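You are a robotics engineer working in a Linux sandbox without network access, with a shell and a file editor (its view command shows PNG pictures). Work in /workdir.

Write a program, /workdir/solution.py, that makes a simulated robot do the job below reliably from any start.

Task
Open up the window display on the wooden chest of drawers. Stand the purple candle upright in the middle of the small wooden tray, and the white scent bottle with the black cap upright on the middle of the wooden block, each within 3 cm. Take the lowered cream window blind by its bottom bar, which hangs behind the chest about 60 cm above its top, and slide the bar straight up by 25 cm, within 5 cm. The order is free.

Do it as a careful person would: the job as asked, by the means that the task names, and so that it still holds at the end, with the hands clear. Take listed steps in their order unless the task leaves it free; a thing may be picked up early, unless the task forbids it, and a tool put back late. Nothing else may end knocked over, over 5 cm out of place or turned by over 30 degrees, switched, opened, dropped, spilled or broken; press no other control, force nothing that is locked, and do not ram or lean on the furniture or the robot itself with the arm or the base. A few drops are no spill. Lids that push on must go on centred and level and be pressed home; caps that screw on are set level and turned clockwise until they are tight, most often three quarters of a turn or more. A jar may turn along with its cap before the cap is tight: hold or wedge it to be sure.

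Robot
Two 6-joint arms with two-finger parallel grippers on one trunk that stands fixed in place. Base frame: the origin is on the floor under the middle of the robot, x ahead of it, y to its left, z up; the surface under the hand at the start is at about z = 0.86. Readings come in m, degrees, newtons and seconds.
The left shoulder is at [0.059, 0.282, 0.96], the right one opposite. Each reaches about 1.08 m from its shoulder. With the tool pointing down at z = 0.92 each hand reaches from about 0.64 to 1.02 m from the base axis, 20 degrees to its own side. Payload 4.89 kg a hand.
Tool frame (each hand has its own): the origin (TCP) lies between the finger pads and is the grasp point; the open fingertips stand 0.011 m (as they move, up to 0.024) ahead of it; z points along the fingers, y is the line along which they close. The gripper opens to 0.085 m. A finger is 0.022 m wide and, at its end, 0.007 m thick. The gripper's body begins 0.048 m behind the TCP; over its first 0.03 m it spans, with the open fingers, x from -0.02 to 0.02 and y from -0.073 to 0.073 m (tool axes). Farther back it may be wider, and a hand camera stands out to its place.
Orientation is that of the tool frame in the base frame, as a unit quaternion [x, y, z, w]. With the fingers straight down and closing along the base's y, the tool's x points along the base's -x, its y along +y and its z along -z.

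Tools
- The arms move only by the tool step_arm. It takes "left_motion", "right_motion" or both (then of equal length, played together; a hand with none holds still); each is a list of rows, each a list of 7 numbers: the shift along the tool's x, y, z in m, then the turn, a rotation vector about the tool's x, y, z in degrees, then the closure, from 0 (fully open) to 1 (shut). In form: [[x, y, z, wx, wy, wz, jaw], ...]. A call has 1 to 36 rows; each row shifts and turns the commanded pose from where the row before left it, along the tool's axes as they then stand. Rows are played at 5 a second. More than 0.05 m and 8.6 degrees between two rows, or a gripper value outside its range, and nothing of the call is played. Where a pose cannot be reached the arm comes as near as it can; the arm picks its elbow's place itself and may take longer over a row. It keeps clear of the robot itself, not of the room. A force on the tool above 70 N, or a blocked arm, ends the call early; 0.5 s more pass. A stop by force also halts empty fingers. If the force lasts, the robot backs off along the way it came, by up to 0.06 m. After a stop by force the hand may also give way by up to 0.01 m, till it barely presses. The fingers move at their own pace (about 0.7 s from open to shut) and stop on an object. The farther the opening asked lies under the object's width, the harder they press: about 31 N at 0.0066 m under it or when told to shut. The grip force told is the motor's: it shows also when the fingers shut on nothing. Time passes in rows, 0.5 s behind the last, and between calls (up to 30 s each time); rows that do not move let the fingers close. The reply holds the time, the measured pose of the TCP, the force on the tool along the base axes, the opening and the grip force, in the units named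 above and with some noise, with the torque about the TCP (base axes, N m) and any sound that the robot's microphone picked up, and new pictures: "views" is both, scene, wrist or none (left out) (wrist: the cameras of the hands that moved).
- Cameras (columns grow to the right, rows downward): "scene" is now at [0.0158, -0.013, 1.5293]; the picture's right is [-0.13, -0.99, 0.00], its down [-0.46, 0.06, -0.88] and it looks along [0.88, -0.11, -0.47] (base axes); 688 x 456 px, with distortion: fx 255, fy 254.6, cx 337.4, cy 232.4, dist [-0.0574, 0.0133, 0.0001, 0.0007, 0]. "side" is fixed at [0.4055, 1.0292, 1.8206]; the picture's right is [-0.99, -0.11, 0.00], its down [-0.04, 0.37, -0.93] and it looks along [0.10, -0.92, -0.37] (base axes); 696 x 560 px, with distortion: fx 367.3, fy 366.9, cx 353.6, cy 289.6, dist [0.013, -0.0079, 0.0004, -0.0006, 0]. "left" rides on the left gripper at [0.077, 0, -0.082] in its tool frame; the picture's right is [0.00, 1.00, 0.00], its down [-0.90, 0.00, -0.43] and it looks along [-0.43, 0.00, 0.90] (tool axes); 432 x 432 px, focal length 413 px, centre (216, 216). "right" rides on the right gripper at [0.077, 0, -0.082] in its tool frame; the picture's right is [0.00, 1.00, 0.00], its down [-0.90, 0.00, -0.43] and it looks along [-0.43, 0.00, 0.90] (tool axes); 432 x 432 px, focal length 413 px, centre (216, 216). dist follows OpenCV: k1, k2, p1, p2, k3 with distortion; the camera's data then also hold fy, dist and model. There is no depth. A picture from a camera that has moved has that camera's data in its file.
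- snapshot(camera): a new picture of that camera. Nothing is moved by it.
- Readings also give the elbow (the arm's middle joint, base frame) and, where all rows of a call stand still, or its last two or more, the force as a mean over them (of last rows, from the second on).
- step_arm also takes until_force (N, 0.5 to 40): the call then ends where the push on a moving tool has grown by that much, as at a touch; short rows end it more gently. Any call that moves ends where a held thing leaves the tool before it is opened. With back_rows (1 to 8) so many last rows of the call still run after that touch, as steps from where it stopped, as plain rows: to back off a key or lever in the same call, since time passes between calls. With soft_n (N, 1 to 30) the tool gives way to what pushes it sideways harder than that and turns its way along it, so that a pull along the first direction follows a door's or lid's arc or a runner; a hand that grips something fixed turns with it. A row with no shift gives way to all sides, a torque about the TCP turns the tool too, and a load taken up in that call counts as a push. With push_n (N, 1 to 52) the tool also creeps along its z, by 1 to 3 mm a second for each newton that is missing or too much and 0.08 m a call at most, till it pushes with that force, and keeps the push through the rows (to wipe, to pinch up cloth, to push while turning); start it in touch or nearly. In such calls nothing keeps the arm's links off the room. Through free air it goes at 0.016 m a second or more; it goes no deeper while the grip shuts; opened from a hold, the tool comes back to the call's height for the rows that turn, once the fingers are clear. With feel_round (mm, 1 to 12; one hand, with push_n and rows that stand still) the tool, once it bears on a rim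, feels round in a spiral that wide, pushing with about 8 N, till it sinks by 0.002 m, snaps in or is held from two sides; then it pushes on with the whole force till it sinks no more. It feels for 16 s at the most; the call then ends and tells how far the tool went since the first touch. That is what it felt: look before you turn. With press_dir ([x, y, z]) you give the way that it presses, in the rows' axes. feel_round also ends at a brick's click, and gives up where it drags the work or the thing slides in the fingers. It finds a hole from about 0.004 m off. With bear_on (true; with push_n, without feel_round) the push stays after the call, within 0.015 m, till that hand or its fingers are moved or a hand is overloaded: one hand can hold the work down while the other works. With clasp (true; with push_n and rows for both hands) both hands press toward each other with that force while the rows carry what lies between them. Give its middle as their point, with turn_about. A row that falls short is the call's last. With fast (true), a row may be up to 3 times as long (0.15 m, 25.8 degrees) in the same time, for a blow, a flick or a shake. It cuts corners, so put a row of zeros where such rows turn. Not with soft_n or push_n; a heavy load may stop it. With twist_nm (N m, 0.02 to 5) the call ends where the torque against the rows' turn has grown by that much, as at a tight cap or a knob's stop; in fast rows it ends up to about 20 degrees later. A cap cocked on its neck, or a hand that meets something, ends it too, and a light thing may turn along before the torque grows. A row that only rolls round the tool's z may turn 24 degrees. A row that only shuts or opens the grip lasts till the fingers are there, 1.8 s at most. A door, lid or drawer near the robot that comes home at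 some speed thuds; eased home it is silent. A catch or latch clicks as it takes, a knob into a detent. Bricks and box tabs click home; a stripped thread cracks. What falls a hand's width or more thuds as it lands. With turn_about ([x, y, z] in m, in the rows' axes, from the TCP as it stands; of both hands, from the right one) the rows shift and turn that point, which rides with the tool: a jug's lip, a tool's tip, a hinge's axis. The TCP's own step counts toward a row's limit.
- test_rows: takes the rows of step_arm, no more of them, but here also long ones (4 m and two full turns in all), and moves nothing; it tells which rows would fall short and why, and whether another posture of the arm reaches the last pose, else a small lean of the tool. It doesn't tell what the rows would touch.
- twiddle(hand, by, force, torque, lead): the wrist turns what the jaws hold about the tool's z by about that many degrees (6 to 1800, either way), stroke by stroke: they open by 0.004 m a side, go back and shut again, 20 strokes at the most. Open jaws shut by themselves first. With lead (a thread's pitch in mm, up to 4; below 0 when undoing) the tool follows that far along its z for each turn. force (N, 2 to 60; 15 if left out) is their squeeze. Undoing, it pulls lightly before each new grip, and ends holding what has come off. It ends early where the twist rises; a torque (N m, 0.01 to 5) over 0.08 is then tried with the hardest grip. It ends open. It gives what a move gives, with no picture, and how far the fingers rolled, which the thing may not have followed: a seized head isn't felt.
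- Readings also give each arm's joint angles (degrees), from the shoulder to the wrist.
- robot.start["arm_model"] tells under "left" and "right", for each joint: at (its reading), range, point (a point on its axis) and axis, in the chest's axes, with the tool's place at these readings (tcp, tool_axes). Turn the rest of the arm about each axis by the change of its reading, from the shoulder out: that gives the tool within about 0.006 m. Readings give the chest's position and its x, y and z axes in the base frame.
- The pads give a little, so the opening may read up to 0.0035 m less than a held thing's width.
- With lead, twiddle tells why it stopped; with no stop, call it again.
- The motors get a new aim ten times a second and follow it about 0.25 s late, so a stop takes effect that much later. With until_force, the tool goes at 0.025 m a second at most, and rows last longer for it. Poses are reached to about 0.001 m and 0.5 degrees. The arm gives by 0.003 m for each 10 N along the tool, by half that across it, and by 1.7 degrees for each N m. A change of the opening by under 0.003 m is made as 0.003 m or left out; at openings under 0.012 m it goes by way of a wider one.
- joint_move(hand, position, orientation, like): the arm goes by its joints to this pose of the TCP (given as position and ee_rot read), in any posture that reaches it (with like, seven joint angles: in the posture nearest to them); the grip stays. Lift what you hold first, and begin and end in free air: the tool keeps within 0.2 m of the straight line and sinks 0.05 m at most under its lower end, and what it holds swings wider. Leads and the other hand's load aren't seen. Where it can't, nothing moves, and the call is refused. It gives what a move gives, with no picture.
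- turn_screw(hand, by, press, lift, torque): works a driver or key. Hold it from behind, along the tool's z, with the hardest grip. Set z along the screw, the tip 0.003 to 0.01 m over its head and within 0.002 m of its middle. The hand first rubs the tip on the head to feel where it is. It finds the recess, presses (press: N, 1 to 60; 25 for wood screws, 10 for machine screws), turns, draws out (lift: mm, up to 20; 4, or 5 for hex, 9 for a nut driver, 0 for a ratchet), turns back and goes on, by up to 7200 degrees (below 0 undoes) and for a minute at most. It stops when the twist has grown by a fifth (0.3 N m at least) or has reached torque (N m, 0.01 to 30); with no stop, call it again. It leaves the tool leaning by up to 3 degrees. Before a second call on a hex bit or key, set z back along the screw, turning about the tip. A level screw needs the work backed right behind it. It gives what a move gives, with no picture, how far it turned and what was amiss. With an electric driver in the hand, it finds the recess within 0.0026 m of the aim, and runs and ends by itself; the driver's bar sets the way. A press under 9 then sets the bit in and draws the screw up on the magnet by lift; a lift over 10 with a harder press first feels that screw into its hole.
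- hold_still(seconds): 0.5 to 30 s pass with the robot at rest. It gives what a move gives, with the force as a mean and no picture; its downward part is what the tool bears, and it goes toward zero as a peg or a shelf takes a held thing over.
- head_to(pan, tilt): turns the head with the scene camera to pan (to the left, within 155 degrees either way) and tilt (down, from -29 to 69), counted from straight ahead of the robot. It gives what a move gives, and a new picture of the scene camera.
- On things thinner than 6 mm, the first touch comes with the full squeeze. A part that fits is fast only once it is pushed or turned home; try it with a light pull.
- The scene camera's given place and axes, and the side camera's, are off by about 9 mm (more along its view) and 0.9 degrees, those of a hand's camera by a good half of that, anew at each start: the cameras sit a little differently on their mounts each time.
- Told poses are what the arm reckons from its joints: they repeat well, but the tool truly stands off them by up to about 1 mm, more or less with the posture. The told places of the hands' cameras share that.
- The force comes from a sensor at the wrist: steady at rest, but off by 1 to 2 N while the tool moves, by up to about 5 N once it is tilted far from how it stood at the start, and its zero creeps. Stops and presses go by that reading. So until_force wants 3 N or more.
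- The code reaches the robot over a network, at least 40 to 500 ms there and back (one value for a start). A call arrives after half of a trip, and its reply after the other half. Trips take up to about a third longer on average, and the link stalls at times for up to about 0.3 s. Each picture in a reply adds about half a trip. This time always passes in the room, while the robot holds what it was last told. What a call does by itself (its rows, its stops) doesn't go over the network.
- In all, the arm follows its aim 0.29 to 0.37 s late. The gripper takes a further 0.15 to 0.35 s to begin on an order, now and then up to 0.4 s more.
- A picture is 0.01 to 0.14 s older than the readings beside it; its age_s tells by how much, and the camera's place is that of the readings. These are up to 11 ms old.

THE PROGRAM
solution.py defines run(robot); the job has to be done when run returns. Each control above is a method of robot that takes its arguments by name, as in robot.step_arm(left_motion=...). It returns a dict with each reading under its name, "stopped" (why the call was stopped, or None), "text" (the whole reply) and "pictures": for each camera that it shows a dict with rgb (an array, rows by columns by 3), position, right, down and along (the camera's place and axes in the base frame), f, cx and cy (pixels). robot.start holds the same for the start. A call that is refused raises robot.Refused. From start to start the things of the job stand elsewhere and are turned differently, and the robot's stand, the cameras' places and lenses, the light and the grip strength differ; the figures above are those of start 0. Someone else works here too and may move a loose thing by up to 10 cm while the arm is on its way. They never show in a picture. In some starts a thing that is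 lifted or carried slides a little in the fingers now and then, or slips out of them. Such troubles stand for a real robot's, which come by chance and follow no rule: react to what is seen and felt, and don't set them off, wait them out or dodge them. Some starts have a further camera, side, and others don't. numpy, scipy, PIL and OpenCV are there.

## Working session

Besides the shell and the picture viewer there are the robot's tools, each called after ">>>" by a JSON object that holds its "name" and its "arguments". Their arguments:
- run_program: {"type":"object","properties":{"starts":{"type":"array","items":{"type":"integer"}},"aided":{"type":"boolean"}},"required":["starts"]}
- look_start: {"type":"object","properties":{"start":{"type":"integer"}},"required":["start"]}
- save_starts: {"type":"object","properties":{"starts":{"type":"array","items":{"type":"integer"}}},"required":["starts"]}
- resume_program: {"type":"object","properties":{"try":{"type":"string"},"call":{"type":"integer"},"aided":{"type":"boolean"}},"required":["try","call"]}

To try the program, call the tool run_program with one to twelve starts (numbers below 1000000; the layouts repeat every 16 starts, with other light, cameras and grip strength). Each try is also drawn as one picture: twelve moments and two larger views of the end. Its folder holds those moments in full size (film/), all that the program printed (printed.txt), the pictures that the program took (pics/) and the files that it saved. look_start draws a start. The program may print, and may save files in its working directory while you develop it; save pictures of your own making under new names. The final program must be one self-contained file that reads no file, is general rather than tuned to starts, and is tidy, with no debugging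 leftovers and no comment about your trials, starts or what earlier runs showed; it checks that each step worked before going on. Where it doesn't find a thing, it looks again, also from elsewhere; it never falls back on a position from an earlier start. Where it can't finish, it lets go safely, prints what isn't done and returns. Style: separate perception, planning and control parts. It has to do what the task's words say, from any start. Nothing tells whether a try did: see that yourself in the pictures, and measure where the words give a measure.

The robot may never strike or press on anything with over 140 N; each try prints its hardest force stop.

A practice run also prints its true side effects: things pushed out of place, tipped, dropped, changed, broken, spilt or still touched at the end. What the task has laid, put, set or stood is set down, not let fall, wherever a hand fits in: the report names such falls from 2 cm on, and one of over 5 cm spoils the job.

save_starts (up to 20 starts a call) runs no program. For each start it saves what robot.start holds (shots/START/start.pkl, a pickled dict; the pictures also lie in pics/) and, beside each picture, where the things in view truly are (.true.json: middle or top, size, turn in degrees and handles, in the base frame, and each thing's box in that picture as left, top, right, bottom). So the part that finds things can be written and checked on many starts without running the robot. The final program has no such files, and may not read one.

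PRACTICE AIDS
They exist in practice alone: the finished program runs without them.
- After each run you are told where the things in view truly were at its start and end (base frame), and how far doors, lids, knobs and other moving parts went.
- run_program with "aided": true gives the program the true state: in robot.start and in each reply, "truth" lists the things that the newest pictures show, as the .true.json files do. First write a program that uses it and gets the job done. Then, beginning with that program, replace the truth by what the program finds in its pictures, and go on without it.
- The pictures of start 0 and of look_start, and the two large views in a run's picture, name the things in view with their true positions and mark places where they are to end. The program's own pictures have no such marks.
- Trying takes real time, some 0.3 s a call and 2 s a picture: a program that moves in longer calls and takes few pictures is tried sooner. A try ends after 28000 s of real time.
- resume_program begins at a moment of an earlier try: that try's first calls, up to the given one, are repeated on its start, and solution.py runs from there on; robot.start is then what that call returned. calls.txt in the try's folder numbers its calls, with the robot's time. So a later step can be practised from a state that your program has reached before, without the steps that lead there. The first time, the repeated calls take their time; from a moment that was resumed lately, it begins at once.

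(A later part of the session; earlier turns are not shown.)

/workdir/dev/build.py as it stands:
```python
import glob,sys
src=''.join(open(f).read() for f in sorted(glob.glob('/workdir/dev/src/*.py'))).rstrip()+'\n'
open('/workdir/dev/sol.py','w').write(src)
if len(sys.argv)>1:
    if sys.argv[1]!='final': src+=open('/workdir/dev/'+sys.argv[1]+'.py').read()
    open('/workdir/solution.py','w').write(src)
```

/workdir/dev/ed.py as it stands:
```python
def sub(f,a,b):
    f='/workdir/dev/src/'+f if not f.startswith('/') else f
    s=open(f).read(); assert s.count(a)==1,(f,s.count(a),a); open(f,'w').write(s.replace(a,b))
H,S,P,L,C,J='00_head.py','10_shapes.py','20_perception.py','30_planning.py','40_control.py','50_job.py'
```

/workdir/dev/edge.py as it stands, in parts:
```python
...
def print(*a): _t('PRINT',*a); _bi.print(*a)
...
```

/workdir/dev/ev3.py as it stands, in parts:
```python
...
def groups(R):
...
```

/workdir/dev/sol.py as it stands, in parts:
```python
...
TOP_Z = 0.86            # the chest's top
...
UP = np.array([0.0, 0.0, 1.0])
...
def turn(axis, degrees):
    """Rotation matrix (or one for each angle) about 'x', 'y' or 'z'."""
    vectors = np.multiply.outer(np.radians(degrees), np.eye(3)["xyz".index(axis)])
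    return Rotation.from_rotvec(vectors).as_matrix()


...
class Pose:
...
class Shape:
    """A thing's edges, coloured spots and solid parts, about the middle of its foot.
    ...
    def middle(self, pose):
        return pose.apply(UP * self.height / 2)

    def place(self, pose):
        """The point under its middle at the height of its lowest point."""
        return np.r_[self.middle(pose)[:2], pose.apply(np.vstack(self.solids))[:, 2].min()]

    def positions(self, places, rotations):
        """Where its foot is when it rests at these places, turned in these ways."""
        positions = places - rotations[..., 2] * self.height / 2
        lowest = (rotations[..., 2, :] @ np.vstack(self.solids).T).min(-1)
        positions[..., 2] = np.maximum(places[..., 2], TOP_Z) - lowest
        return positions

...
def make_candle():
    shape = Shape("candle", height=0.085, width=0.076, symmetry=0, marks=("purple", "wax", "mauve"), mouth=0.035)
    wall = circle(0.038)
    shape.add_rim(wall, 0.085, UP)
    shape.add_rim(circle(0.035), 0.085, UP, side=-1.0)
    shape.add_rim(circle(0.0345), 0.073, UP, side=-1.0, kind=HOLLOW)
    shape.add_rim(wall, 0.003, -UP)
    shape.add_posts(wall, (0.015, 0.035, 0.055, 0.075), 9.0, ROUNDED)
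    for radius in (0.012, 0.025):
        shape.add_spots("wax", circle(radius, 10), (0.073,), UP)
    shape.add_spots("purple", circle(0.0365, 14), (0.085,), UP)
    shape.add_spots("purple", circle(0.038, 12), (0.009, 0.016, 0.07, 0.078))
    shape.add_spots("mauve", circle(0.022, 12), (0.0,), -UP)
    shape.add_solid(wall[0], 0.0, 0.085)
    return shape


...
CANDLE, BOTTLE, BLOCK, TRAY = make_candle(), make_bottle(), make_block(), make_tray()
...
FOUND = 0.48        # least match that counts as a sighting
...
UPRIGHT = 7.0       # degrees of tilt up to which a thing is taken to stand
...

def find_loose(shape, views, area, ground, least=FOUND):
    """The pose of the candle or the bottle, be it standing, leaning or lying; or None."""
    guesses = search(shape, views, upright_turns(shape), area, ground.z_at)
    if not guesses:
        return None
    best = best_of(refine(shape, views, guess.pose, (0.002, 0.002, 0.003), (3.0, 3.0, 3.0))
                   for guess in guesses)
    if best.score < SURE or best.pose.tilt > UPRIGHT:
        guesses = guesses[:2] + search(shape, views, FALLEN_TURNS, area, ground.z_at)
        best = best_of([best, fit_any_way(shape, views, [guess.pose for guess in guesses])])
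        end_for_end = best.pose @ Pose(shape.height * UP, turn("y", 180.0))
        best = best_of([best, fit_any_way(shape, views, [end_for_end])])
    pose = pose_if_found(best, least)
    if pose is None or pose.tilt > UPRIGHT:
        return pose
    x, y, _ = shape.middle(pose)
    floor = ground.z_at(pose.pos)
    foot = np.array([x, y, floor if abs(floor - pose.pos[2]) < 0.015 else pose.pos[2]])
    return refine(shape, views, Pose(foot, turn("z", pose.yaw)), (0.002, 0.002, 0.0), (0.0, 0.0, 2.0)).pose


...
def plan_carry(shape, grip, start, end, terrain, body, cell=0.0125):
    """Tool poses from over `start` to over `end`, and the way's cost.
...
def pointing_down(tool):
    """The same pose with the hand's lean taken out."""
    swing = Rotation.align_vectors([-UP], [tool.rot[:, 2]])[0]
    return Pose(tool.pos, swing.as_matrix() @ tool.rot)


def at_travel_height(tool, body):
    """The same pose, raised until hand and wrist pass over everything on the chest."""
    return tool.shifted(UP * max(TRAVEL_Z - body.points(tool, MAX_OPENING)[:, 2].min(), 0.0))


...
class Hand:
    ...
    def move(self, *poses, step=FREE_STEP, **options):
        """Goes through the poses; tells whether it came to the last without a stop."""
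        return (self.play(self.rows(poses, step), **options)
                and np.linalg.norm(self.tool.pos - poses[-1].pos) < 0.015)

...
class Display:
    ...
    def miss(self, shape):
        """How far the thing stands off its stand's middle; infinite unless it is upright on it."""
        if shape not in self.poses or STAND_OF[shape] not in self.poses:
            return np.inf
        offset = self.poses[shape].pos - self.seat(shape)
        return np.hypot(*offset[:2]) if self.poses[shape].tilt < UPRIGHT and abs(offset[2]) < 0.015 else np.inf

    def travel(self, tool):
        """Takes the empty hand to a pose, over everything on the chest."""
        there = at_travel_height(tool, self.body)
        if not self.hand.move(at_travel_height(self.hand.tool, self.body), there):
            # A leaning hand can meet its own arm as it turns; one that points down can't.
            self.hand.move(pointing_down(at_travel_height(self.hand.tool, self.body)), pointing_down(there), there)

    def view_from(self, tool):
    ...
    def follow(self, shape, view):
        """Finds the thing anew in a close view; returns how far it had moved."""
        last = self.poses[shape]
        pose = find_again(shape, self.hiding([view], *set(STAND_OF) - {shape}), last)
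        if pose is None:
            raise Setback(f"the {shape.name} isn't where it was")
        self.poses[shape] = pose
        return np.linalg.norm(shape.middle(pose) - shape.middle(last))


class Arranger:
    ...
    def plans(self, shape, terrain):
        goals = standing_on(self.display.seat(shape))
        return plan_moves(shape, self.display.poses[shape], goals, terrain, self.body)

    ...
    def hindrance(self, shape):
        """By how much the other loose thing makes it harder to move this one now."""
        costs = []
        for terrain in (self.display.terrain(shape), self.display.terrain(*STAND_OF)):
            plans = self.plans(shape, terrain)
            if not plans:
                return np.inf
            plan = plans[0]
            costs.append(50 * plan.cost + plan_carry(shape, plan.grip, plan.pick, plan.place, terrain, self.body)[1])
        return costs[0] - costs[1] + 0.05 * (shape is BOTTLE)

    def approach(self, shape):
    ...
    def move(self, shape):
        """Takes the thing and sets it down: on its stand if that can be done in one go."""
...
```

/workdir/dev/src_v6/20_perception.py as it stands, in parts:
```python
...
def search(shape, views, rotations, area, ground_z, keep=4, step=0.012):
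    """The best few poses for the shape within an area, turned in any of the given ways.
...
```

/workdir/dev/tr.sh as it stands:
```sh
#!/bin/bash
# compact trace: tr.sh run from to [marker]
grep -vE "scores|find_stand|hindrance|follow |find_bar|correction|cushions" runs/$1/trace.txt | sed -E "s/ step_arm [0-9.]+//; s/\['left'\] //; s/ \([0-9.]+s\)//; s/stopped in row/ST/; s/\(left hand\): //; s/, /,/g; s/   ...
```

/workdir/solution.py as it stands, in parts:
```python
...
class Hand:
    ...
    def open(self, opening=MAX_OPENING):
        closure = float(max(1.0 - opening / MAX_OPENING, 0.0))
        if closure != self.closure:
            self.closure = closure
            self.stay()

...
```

```bash
cd /workdir/dev; python3 - <<'E'
from ed import *
sub(S,'''    shape = Shape("candle", height=0.085, width=0.076, symmetry=0, marks=("purple", "wax", "mauve"), mouth=0.035)
''','''    shape = Shape("candle", height=0.085, width=0.076, symmetry=0, marks=("purple", "wax", "mauve"),
                  mouth=0.035)
''')
sub(J,'''        return np.hypot(*offset[:2]) if self.poses[shape].tilt < UPRIGHT and abs(offset[2]) < 0.015 else np.inf
''','''        seated = self.poses[shape].tilt < UPRIGHT and abs(offset[2]) < 0.015
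        return np.hypot(*offset[:2]) if seated else np.inf
''')
sub(J,'''        there = at_travel_height(tool, self.body)
        if not self.hand.move(at_travel_height(self.hand.tool, self.body), there):
            # A leaning hand can meet its own arm as it turns; one that points down can't.
            self.hand.move(pointing_down(at_travel_height(self.hand.tool, self.body)), pointing_down(there), there)
''','''        hand, there = self.hand, at_travel_height(tool, self.body)
        if not hand.move(at_travel_height(hand.tool, self.body), there):
            # A leaning hand can meet its own arm as it turns; one that points down can't.
            hand.move(pointing_down(at_travel_height(hand.tool, self.body)), pointing_down(there), there)
''')
sub(J,'''            plan = plans[0]
            costs.append(50 * plan.cost + plan_carry(shape, plan.grip, plan.pick, plan.place, terrain, self.body)[1])
''','''            plan = plans[0]
            _, way_cost = plan_carry(shape, plan.grip, plan.pick, plan.place, terrain, self.body)
            costs.append(50 * plan.cost + way_cost)
''')
E
cd ..; awk 'length>110 {print FILENAME": "FNR": "length}' dev/src/*.py; python3 dev/build.py log; python3 -m pyflakes dev/sol.py 2>&1 | head; grep -n "^14[0-9]\|^ *14[0-9]" runs/016_start73/calls.txt | cut -c1-140; grep -n "" runs/016_start73/calls.txt | sed -n 150,165p | cut -c1-120; cat dev/skip.py | tail -20; cat dev/log.py | head -60
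```

```text
python3.13: No module named pyflakes
140:140 346.6 s step_arm
141:141 349.6 s step_arm
142:142 350.6 s step_arm
143:143 353.5 s step_arm
144:144 354.5 s step_arm
145:145 360.9 s step_arm
146:146 361.9 s step_arm
147:147 365.3 s step_arm
148:148 367.4 s step_arm
149:149 369.2 s step_arm
150:150 376.5 s step_arm
151:151 379.4 s step_arm
152:152 382.4 s step_arm
153:153 385.2 s step_arm
154:154 387.2 s step_arm
155:155 389.7 s step_arm
156:156 390.7 s step_arm
157:157 392.9 s step_arm
158:158 393.9 s step_arm
159:159 407.4 s step_arm
160:160 408.4 s step_arm
161:161 411.3 s step_arm
162:162 412.3 s step_arm
163:163 415.4 s step_arm
164:164 416.4 s step_arm
165:165 419.3 s step_arm
        def c(**k):
            r=getattr(s._r,n)(**k); s.n+=1
            if 'left_position' in r and not r.get('pictures'): _t(s.n,n,r['clock'],r['left_position'],'F',r['left_ft_force'],'w',r['left_width'],r['left_finger_force'],'q',[round(q) for q in r['left_joint angles']],(r['stopped'] or '')[:70])
            if n=='test_rows' and 'every row' not in r['text']: _t(s.n,r['text'][:250])
            if r.get('pictures'):
                _LOG.append(dict(n=s.n,r={k:v for k,v in r.items() if k!='pictures'},pics={c:p for c,p in r['pictures'].items() if c!='right'}))
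                _t(s.n,'PIC',len(_LOG)-1,list(r['pictures']),[(t['name'][-6:],t['centre'],t.get('tilt')) for t in r.get('truth',[]) if 'scent' in t['name']])
            return r
        return c
_run=run
def run(robot):
    try: _run(_Rec(robot))
    finally: _pk.dump(_LOG,open('log.pkl','wb'))

def _lift(self):
    self.hand.open(); self.hand.move(at_travel_height(self.hand.tool,ArmBody(self.hand.robot.start)))
    self.hand.move(Pose(np.array([.4,.28,1.25]),TOOL_DOWN))
    self.look_for_handle(.28,1.73); self.raised=True
Blind.lift=_lift
park_right_hand=lambda r: None


# ---- dev harness
import pickle as _pk, time as _tm, builtins as _bi
_LOG=[]
def _t(*a): _bi.print(*a,file=open('trace.txt','a'))
def print(*a): _t('PRINT',*a); _bi.print(*a)
np.set_printoptions(precision=4,suppress=True,linewidth=200)
def _f(x):
    if isinstance(x,Pose): return f'P({x.pos} yaw {np.degrees(np.arctan2(x.rot[1,0],x.rot[0,0])):.0f} tilt {x.tilt:.0f} az {np.degrees(np.arctan2(x.rot[1,2],x.rot[0,2])):.0f})'
    if isinstance(x,Shape): return x.name
    if isinstance(x,Plan): return f'Plan(w {x.grip.width} pick {_f(x.pick)} place {_f(x.place)} cost {x.cost:.4f})'
    if isinstance(x,Sighting): return f'{_f(x.pose)} {x.score:.2f}'
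    if isinstance(x,(list,tuple)): return '['+', '.join(map(_f,x[:4]))+']'
    if isinstance(x,View): return 'V'
    return str(x)
def _wrap(o,n):
    d=o if isinstance(o,dict) else None
    fn=d[n] if d is not None else getattr(o,n)
    def w(*a,**k):
        t=_tm.process_time(); r=fn(*a,**k)
        _t(' ',n,*[_f(x) for x in a if isinstance(x,Shape)],'->',_f(r),f'({_tm.process_time()-t:.1f}s)'); return r
    if d is not None: d[n]=w
    else: setattr(o,n,w)
for _n in ('find_bar','find_loose','find_stand','find_again','find_cushions','camera_correction','plan_dragging'): _wrap(globals(),_n)
for _n in ('choose_plan','hindrance','stand_shift','lower','draw_out'): _wrap(Arranger,_n)
_wrap(Display,'follow')
_bo=best_of
def best_of(s):
    s=list(s); r=_bo(s); _t('      scores',[round(float(x.score),2) for x in s]); return r
class _Rec:
    def __init__(s,r): s._r=r; s.start=r.start; s.Refused=r.Refused; s.n=0
    def __getattr__(s,n):
        def c(**k):
            r=getattr(s._r,n)(**k); s.n+=1
            if 'left_position' in r and not r.get('pictures'): _t(s.n,n,r['clock'],r['left_position'],'F',r['left_ft_force'],'w',r['left_width'],r['left_finger_force'],'q',[round(q) for q in r['left_joint angles']],(r['stopped'] or '')[:70])
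            if n=='test_rows' and 'every row' not in r['text']: _t(s.n,r['text'][:250])
            if r.get('pictures'):
                _LOG.append(dict(n=s.n,r={k:v for k,v in r.items() if k!='pictures'},pics={c:p for c,p in r['pictures'].items() if c!='right'}))
                _t(s.n,'PIC',len(_LOG)-1,list(r['pictures']),[(t['name'][-6:],t['centre'],t.get('tilt')) for t in r.get('truth',[]) if 'scent' in t['name']])
            return r
        return c
_run=run
def run(robot):
    try: _run(_Rec(robot))
    finally: _pk.dump(_LOG,open('log.pkl','wb'))
```

```bash
cd /workdir; python3 dev/build.py skip; python3 -c "import ast;ast.parse(open('solution.py').read())"; grep -c "_lift" solution.py
```

```text
2
```

>>> {"name": "resume_program", "arguments": {"try": "016_start73", "call": 147, "aided": true}}

```text
start 73: the program ran to its end; ended at 693 s after 121 calls; force stops 0; side effects: none; picture: runs/017_start73/film.png
truly, at the start (base frame, m): scented candle middle [0.392, 0.402, 0.902], turned 140.0 degrees; day report tray middle [0.57, 0.271, 0.872], turned -93.0 degrees; sealed scent bottle middle [0.338, 0.149, 0.925], turned 16.0 degrees; wooden riser block middle [0.487, 0.044, 0.905], turned 15.0 degrees; right window blind bar middle [0.669, 0.25, 1.485], slid to 0.0 (shut 0.0, open 0.875); scatter cushion middle [0.468, -0.219, 0.918]
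truly, at the end (base frame, m): scented candle middle [0.597, 0.256, 0.906], turned 144.0 degrees; day report tray middle [0.597, 0.256, 0.872], turned -93.0 degrees; sealed scent bottle middle [0.487, 0.039, 1.015], turned 71.0 degrees; wooden riser block middle [0.487, 0.044, 0.905], turned 15.0 degrees; right window blind bar middle [0.669, 0.25, 1.737], slid to 0.2526 (shut 0.0, open 0.875)
truly, parts that move: right window blind bar slides from 0 (shut) to 875 (open) mm: 0 at the start, 0 to 252.6 on the way, 252.6 at the end; knee s drawer slides from 0 (shut) to 296 (open) mm: 0 at the start, 0 to 0 on the way, 0 at the end; ankle s drawer slides from 0 (shut) to 296 (open) mm: 0 at the start, 0 to 0 on the way, 0 at the end; knee m drawer slides from 0 (shut) to 296 (open) mm: 0 at the start, 0 to 0 on the way, 0 at the end; wool s drawer slides from 0 (shut) to 296 (open) mm: 0 at the start, 0 to 0 on the way, 0 at the end; wool m drawer slides from 0 (shut) to 296 (open) mm: 0 at the start, 0 to 0 on the way, 0 at the end; sport s drawer slides from 0 (shut) to 296 (open) mm: 0 at the start, 0 to 0 on the way, 0 at the end
Setback: the hand has no room at the bottle; looking again.
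Setback: the fingers didn't close on the bottle; looking again.
Setback: the fingers didn't close on the bottle; looking again.
The blind is up, the candle stands in the tray and the bottle on the block.
```

```bash
cd /workdir; dev/tr.sh 017_start73 1 200 "no room" | grep -vE "PIC|w 0.08[45]" | cut -c1-170
```

```text
PRINT Setback: the hand has no room at the bottle; looking again.
 plan_dragging bottle -> [P([0.4127 0.1464 0.9408] yaw -153 tilt 180 az 0),[-0.037 -0.0153 0. ]]
24 [0.4126,0.1457,1.1321] F [0.3,1.0,-0.9] w 0.03 0.0 
25 [0.414,0.1463,0.9708] F [0.3,0.5,-0.5] w 0.03 0.1 
26 [0.4141,0.1461,0.9375] F [0.2,-0.1,0.9] w 0.03 0.0 ST 11 F changed by as muc
27 [0.3799,0.1313,0.9377] F [4.7,3.6,11.6] w 0.0304 1.1 
28 [0.3778,0.1324,1.1278] F [0.5,0.5,-1.6] w 0.03 0.1 
 draw_out bottle -> None
 find_loose candle -> P([0.6023 0.255 0.86 ] yaw -17 tilt 0 az 0)
 find_loose bottle -> P([0.4175 0.1531 0.9017] yaw 23 tilt 99 az -151)
 find_loose bottle -> P([0.4178 0.1524 0.8904] yaw 119 tilt 90 az -153)
 find_again block -> P([0.4886 0.0434 0.86 ] yaw 15 tilt 0 az 0)
 choose_plan bottle -> Plan(w 0.055 pick P([0.3567 0.1197 0.8992] yaw -154 tilt 164 az 50) place P([0.4916 0.0515 1.0193] yaw -110 tilt 105 az -110) cost 0.0240)
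46 [0.34,0.1007,1.1405] F [0.0,-0.7,-0.3] w 0.0792 0.1 
47 [0.3412,0.1006,0.9858] F [-0.5,-0.6,-1.2] w 0.0792 0.1 
 find_again bottle -> P([0.4178 0.1518 0.8904] yaw 118 tilt 90 az -153)
49 [0.3413,0.1039,0.9762] F [0.2,-0.4,0.7] w 0.0792 0.1 
50 [0.3557,0.1204,0.8991] F [-0.8,-0.3,-0.1] w 0.0792 0.1 
51 [0.3559,0.12,0.8994] F [-0.5,-0.7,0.1] w 0.0588 23.9 
PRINT Setback: the fingers didn't close on the bottle; looking again.
52 [0.356,0.1199,0.8995] F [-0.2,-0.6,0.6] w 0.0584 24.1 ST 2 F changed by as much
53 [0.3561,0.1198,0.8993] F [-0.7,-0.4,0.1] w 0.0828 0.1 
54 [0.3549,0.1202,1.1401] F [-0.7,-0.5,-0.4] w 0.0828 0.1 
 find_loose candle -> P([0.6017 0.2548 0.86 ] yaw -18 tilt 0 az 0)
 find_loose bottle -> P([0.4173 0.1538 0.9016] yaw 24 tilt 99 az -151)
 find_loose bottle -> P([0.4175 0.1518 0.8906] yaw 121 tilt 90 az -153)
 find_again block -> P([0.4887 0.0424 0.86 ] yaw 16 tilt 0 az 0)
 choose_plan bottle -> Plan(w 0.055 pick P([0.3565 0.119 0.8997] yaw 26 tilt 164 az 52) place P([0.4872 0.051 1.0193] yaw 100 tilt 105 az -80) cost 0.0318)
72 [0.341,0.0997,1.1401] F [-0.6,-0.1,-0.2] w 0.0792 0.1 
73 [0.3411,0.0997,0.9864] F [-1.1,-0.1,-0.4] w 0.0792 0.1 
 find_again bottle -> P([0.4168 0.1531 0.8906] yaw 121 tilt 90 az -152)
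75 [0.342,0.103,0.9767] F [0.1,-0.2,-0.6] w 0.0792 0.1 
76 [0.3561,0.1203,0.8996] F [-0.9,-0.1,-0.3] w 0.0792 0.1 
77 [0.3561,0.1201,0.8998] F [0.0,-1.0,-0.4] w 0.0592 24.0 
PRINT Setback: the fingers didn't close on the bottle; looking again.
78 [0.3562,0.1198,0.8999] F [-0.7,-0.8,0.1] w 0.0592 23.4 ST 2 F changed by as much
79 [0.3562,0.1198,0.8999] F [-0.6,-0.2,-0.6] w 0.0832 0.0 
80 [0.3565,0.1197,1.141] F [0.1,-0.3,-0.4] w 0.0832 0.1 
81 [0.3565,0.1197,1.1408] F [-0.1,-0.1,-0.4] w 0.0832 0.0 
82 [0.2981,0.3203,1.3501] F [0.1,1.2,-0.5] w 0.0832 0.1 
84 [0.2983,0.0806,1.3486] F [1.1,0.2,-0.7] w 0.0832 0.0 
 find_loose candle -> P([0.6018 0.2546 0.86 ] yaw -18 tilt 0 az 0)
 find_loose bottle -> P([0.4178 0.1542 0.9025] yaw 26 tilt 100 az -151)
86 [0.3899,-0.0368,1.1327] F [0.0,0.8,0.2] w 0.0832 0.1 
88 [0.2493,0.0288,1.1316] F [0.2,0.3,-0.3] w 0.0832 0.1 
90 [0.249,0.216,1.1316] F [-0.5,0.0,-0.7] w 0.0832 0.1 
92 [0.3913,0.2831,1.1315] F [0.3,0.0,-0.7] w 0.0832 0.0 
 find_loose bottle -> P([0.4171 0.1518 0.8893] yaw 135 tilt 89 az -152)
94 [0.3756,0.0413,1.191] F [0.4,0.8,-0.9] w 0.0832 0.0 
 find_again block -> P([0.4887 0.0428 0.86 ] yaw 15 tilt 0 az 0)
 choose_plan bottle -> Plan(w 0.055 pick P([0.3563 0.1188 0.8994] yaw -153 tilt 166 az 43) place P([0.4917 0.0509 1.0193] yaw -110 tilt 105 az -110) cost 0.0273)
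97 [0.3404,0.1032,1.1385] F [-0.3,-0.3,0.4] w 0.0832 0.1 
98 [0.3404,0.1032,1.1386] F [-0.6,-0.3,0.1] w 0.0792 0.1 
99 [0.3402,0.103,0.9861] F [0.3,-0.1,-0.1] w 0.0792 0.1 
 find_again bottle -> P([0.417 0.1518 0.8893] yaw 135 tilt 89 az -153)
101 [0.3416,0.1063,0.9772] F [0.0,-0.7,0.0] w 0.0792 0.1 
102 [0.3556,0.119,0.8997] F [0.5,-0.1,-0.3] w 0.0792 0.1 
103 [0.3556,0.1189,0.8998] F [0.7,-0.8,-0.4] w 0.0572 24.0 
104 [0.4912,0.0503,1.0391] F [2.1,1.3,-2.1] w 0.0572 24.2 
 find_again block -> None
 stand_shift bottle -> [0. 0. 0.]
106 [0.4907,0.0504,1.0198] F [2.7,1.8,-1.9] w 0.056 24.4 ST 7 F changed by as much
 lower bottle -> True
107 [0.4907,0.0505,1.0199] F [2.3,1.6,0.9] w 0.0803 0.1 
108 [0.4914,0.0511,1.1432] F [1.0,0.7,-0.9] w 0.0803 0.0 
 find_loose candle -> P([0.6017 0.2548 0.86 ] yaw -17 tilt 0 az 0)
 find_loose bottle -> P([0.4901 0.0363 0.95 ] yaw 74 tilt 0 az 0)
 find_loose bottle -> P([0.488 0.0385 0.95 ] yaw 69 tilt 0 az 0)
PRINT The blind is up,the candle stands in the tray and the bottle on the block.
```

```bash
cd /workdir; grep -l "didn't close" runs/01[3-7]*/printed.txt; python3 - <<'E'
import glob,re
for f in sorted(glob.glob('runs/01[3-7]*/trace.txt')):
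    L=open(f).read().split('\n'); last=None; tr=None
    for l in L:
        m=re.search(r"\('bottle', \[([^\]]*)\], (\d+)",l)
        if m: tr=(m.group(1),m.group(2))
        if 'find_loose bottle' in l: last=l
        if 'choose_plan bottle' in l and last and 'tilt 0 ' not in last:
            p=re.search(r'pick P\(\[[^\]]*\] yaw (-?\d+) tilt (\d+) az (-?\d+)',l)
            import numpy as np
            yaw,tilt,az=map(int,p.groups())
            roll=np.degrees(np.arcsin(np.sin(np.radians(tilt))*np.sin(np.radians(az-yaw))))
            print(f.split('/')[1],re.sub(r'\s+',' ',last[24:-7]),'| true',tr,'hand roll %.1f'%roll); last=None
E
```

```text
runs/014_start52/printed.txt
runs/017_start73/printed.txt
013_start35 ([0.5113 0.2095 0.8884] yaw -171 tilt 90 az 99) | true ('0.5, 0.271, 0.887', '90') hand roll -2.0
013_start35 ([0.3619 0.2324 0.8875] yaw -21 tilt 90 az 30) | true ('0.417, 0.264, 0.887', '90') hand roll 0.0
013_start37 ([0.542 0.0959 0.8897] yaw 8 tilt 91 az -172) | true ('0.479, 0.084, 0.887', '90') hand roll 0.0
013_start41 ([0.4251 0.1105 0.8887] yaw 170 tilt 89 az 105) | true ('0.408, 0.173, 0.887', '90') hand roll -2.8
013_start46 ([0.5748 0.0652 0.8893] yaw 16 tilt 91 az 163) | true ('0.514, 0.085, 0.887', '90') hand roll -0.6
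013_start46 ([0.5639 0.0665 0.8893] yaw 31 tilt 91 az 164) | true ('0.503, 0.087, 0.887', '90') hand roll -1.3
013_start47 ([0.5026 0.0764 0.8885] yaw -132 tilt 89 az 169) | true ('0.439, 0.089, 0.887', '90') hand roll 2.4
014_start48 ([ 0.4146 -0.0199 0.8879] yaw 160 tilt 90 az 72) | true ('0.434, 0.041, 0.887', '90') hand roll -1.4
014_start49 ([0.4585 0.2462 0.8879] yaw 158 tilt 89 az 108) | true ('0.439, 0.308, 0.887', '90') hand roll 1.1
014_start50 ([0.5671 0.1489 0.8878] yaw 69 tilt 89 az 109) | true ('0.548, 0.211, 0.887', '90') hand roll 0.7
014_start51 ([0.5307 0.2904 0.9202] yaw 33 tilt 109 az -140) | true ('0.485, 0.252, 0.894', '108') hand roll 2.3
014_start51 ([0.4915 0.2814 0.8931] yaw -55 tilt 90 az -150) | true ('0.437, 0.25, 0.887', '90') hand roll 3.4
014_start52 ([0.5146 0.0695 0.8876] yaw 123 tilt 87 az 129) | true ('0.472, 0.121, 0.887', '90') hand roll 0.5
014_start53 ([0.477 0.1397 0.8885] yaw -159 tilt 89 az -91) | true ('0.476, 0.076, 0.887', '90') hand roll 2.4
014_start54 ([ 0.402 -0.044 0.8902] yaw 159 tilt 89 az 82) | true ('0.411, 0.019, 0.887', '90') hand roll -8.3
014_start54 ([ 0.4361 -0.0244 0.8888] yaw 118 tilt 88 az 66) | true ('0.463, 0.034, 0.887', '90') hand roll -2.9
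014_start55 ([0.4578 0.0792 0.8889] yaw 168 tilt 89 az -119) | true ('0.426, 0.024, 0.887', '90') hand roll 3.2
016_start73 ([0.4181 0.1507 0.8879] yaw -101 tilt 90 az -169) | true ('0.354, 0.139, 0.887', '90') hand roll 0.8
016_start73 ([0.4159 0.1645 0.8883] yaw -69 tilt 90 az -158) | true ('0.356, 0.14, 0.887', '90') hand roll 1.8
017_start73 ([0.4178 0.1524 0.8904] yaw 119 tilt 90 az -153) | true ('0.359, 0.123, 0.887', '90') hand roll -6.4
017_start73 ([0.4175 0.1518 0.8906] yaw 121 tilt 90 az -153) | true ('0.359, 0.123, 0.887', '90') hand roll 6.9
017_start73 ([0.4171 0.1518 0.8893] yaw 135 tilt 89 az -152) | true ('0.359, 0.123, 0.887', '90') hand roll -3.8
```

```bash
cd /workdir/dev; python3 - <<'E'
from ed import *
sub(P,'''def find_loose(shape, views, area, ground, least=FOUND):
''','''def on_its_face(shape, pose):
    """A square thing that lies and seems rolled only a little off a face is taken to rest on that face."""
    x, y, _ = UP @ pose.rot
    roll = (np.degrees(np.arctan2(y, x)) + 45) % 90 - 45
    if shape.symmetry != 90 or abs(roll) > 12 or abs(pose.tilt - 90) > 30:
        return pose
    rot = pose.rot @ turn("z", roll)
    return Pose(shape.positions(shape.place(pose), rot), rot)


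def find_loose(shape, views, area, ground, least=FOUND):
''')
sub(P,'''    if pose is None or pose.tilt > UPRIGHT:
        return pose
    x, y, _ = shape.middle(pose)
''','''    if pose is None:
        return None
    if pose.tilt > UPRIGHT:
        return on_its_face(shape, pose)
    x, y, _ = shape.middle(pose)
''')
E
cd ..; python3 dev/build.py skip; cd dev; python3 -c "
from sol import *
r=turn('z',30)@turn('y',90)@turn('z',97); p=Pose(BOTTLE.positions(np.array([.4,.1,TOP_Z]),r),r); q=on_its_face(BOTTLE,p); print(p.pos,q.pos,UP@q.rot,q.rot[:,2],p.rot[:,2])"
```

```text
[0.34370835 0.0675     0.89064643] [0.34370835 0.0675     0.8875    ] [-1.51495374e-16  1.00000000e+00  2.22044605e-16] [8.66025404e-01 5.00000000e-01 2.22044605e-16] [8.66025404e-01 5.00000000e-01 2.22044605e-16]
```

>>> {"name": "resume_program", "arguments": {"try": "016_start73", "call": 147, "aided": true}}

```text
start 73: the program ran to its end; ended at 556 s after 69 calls; force stops 0; side effects: none; picture: runs/018_start73/film.png
truly, at the start (base frame, m): scented candle middle [0.392, 0.402, 0.902], turned 140.0 degrees; day report tray middle [0.57, 0.271, 0.872], turned -93.0 degrees; sealed scent bottle middle [0.338, 0.149, 0.925], turned 16.0 degrees; wooden riser block middle [0.487, 0.044, 0.905], turned 15.0 degrees; right window blind bar middle [0.669, 0.25, 1.485], slid to 0.0 (shut 0.0, open 0.875); scatter cushion middle [0.468, -0.219, 0.918]
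truly, at the end (base frame, m): scented candle middle [0.597, 0.256, 0.906], turned 144.0 degrees; day report tray middle [0.597, 0.256, 0.872], turned -93.0 degrees; sealed scent bottle middle [0.488, 0.042, 1.015], turned 70.0 degrees; wooden riser block middle [0.487, 0.044, 0.905], turned 15.0 degrees; right window blind bar middle [0.669, 0.25, 1.737], slid to 0.2526 (shut 0.0, open 0.875)
truly, parts that move: right window blind bar slides from 0 (shut) to 875 (open) mm: 0 at the start, 0 to 252.6 on the way, 252.6 at the end; wool s drawer slides from 0 (shut) to 296 (open) mm: 0 at the start, 0 to 0 on the way, 0 at the end; knee s drawer slides from 0 (shut) to 296 (open) mm: 0 at the start, 0 to 0 on the way, 0 at the end; wool m drawer slides from 0 (shut) to 296 (open) mm: 0 at the start, 0 to 0 on the way, 0 at the end; knee m drawer slides from 0 (shut) to 296 (open) mm: 0 at the start, 0 to 0 on the way, 0 at the end; sport s drawer slides from 0 (shut) to 296 (open) mm: 0 at the start, 0 to 0 on the way, 0 at the end
Setback: the hand has no room at the bottle; looking again.
The blind is up, the candle stands in the tray and the bottle on the block.
```

```bash
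cd /workdir; python3 dev/build.py final; cp -r dev/src dev/src_v7; wc -l solution.py; grep -nE "truth|open\(.*['\"]|pickle|harness|start [0-9]" solution.py; awk 'length>110' solution.py | wc -l; python3 - <<'E'
import ast,re
s=open('/workdir/solution.py').read(); t=ast.parse(s)
names=set()
for n in ast.walk(t):
    if isinstance(n,(ast.FunctionDef,ast.ClassDef)): names.add(n.name)
for n in t.body:
    if isinstance(n,ast.Assign):
        for x in ast.walk(n.targets[0]):
            if isinstance(x,ast.Name): names.add(x.id)
    if isinstance(n,(ast.Import,ast.ImportFrom)):
        names|={a.asname or a.name for a in n.names}
print('unused:',[n for n in names if len(re.findall(r'\b'+n+r'\b',s))<2 and not n.startswith('__')])
E
```

```text
1522 solution.py
0
unused: []
```

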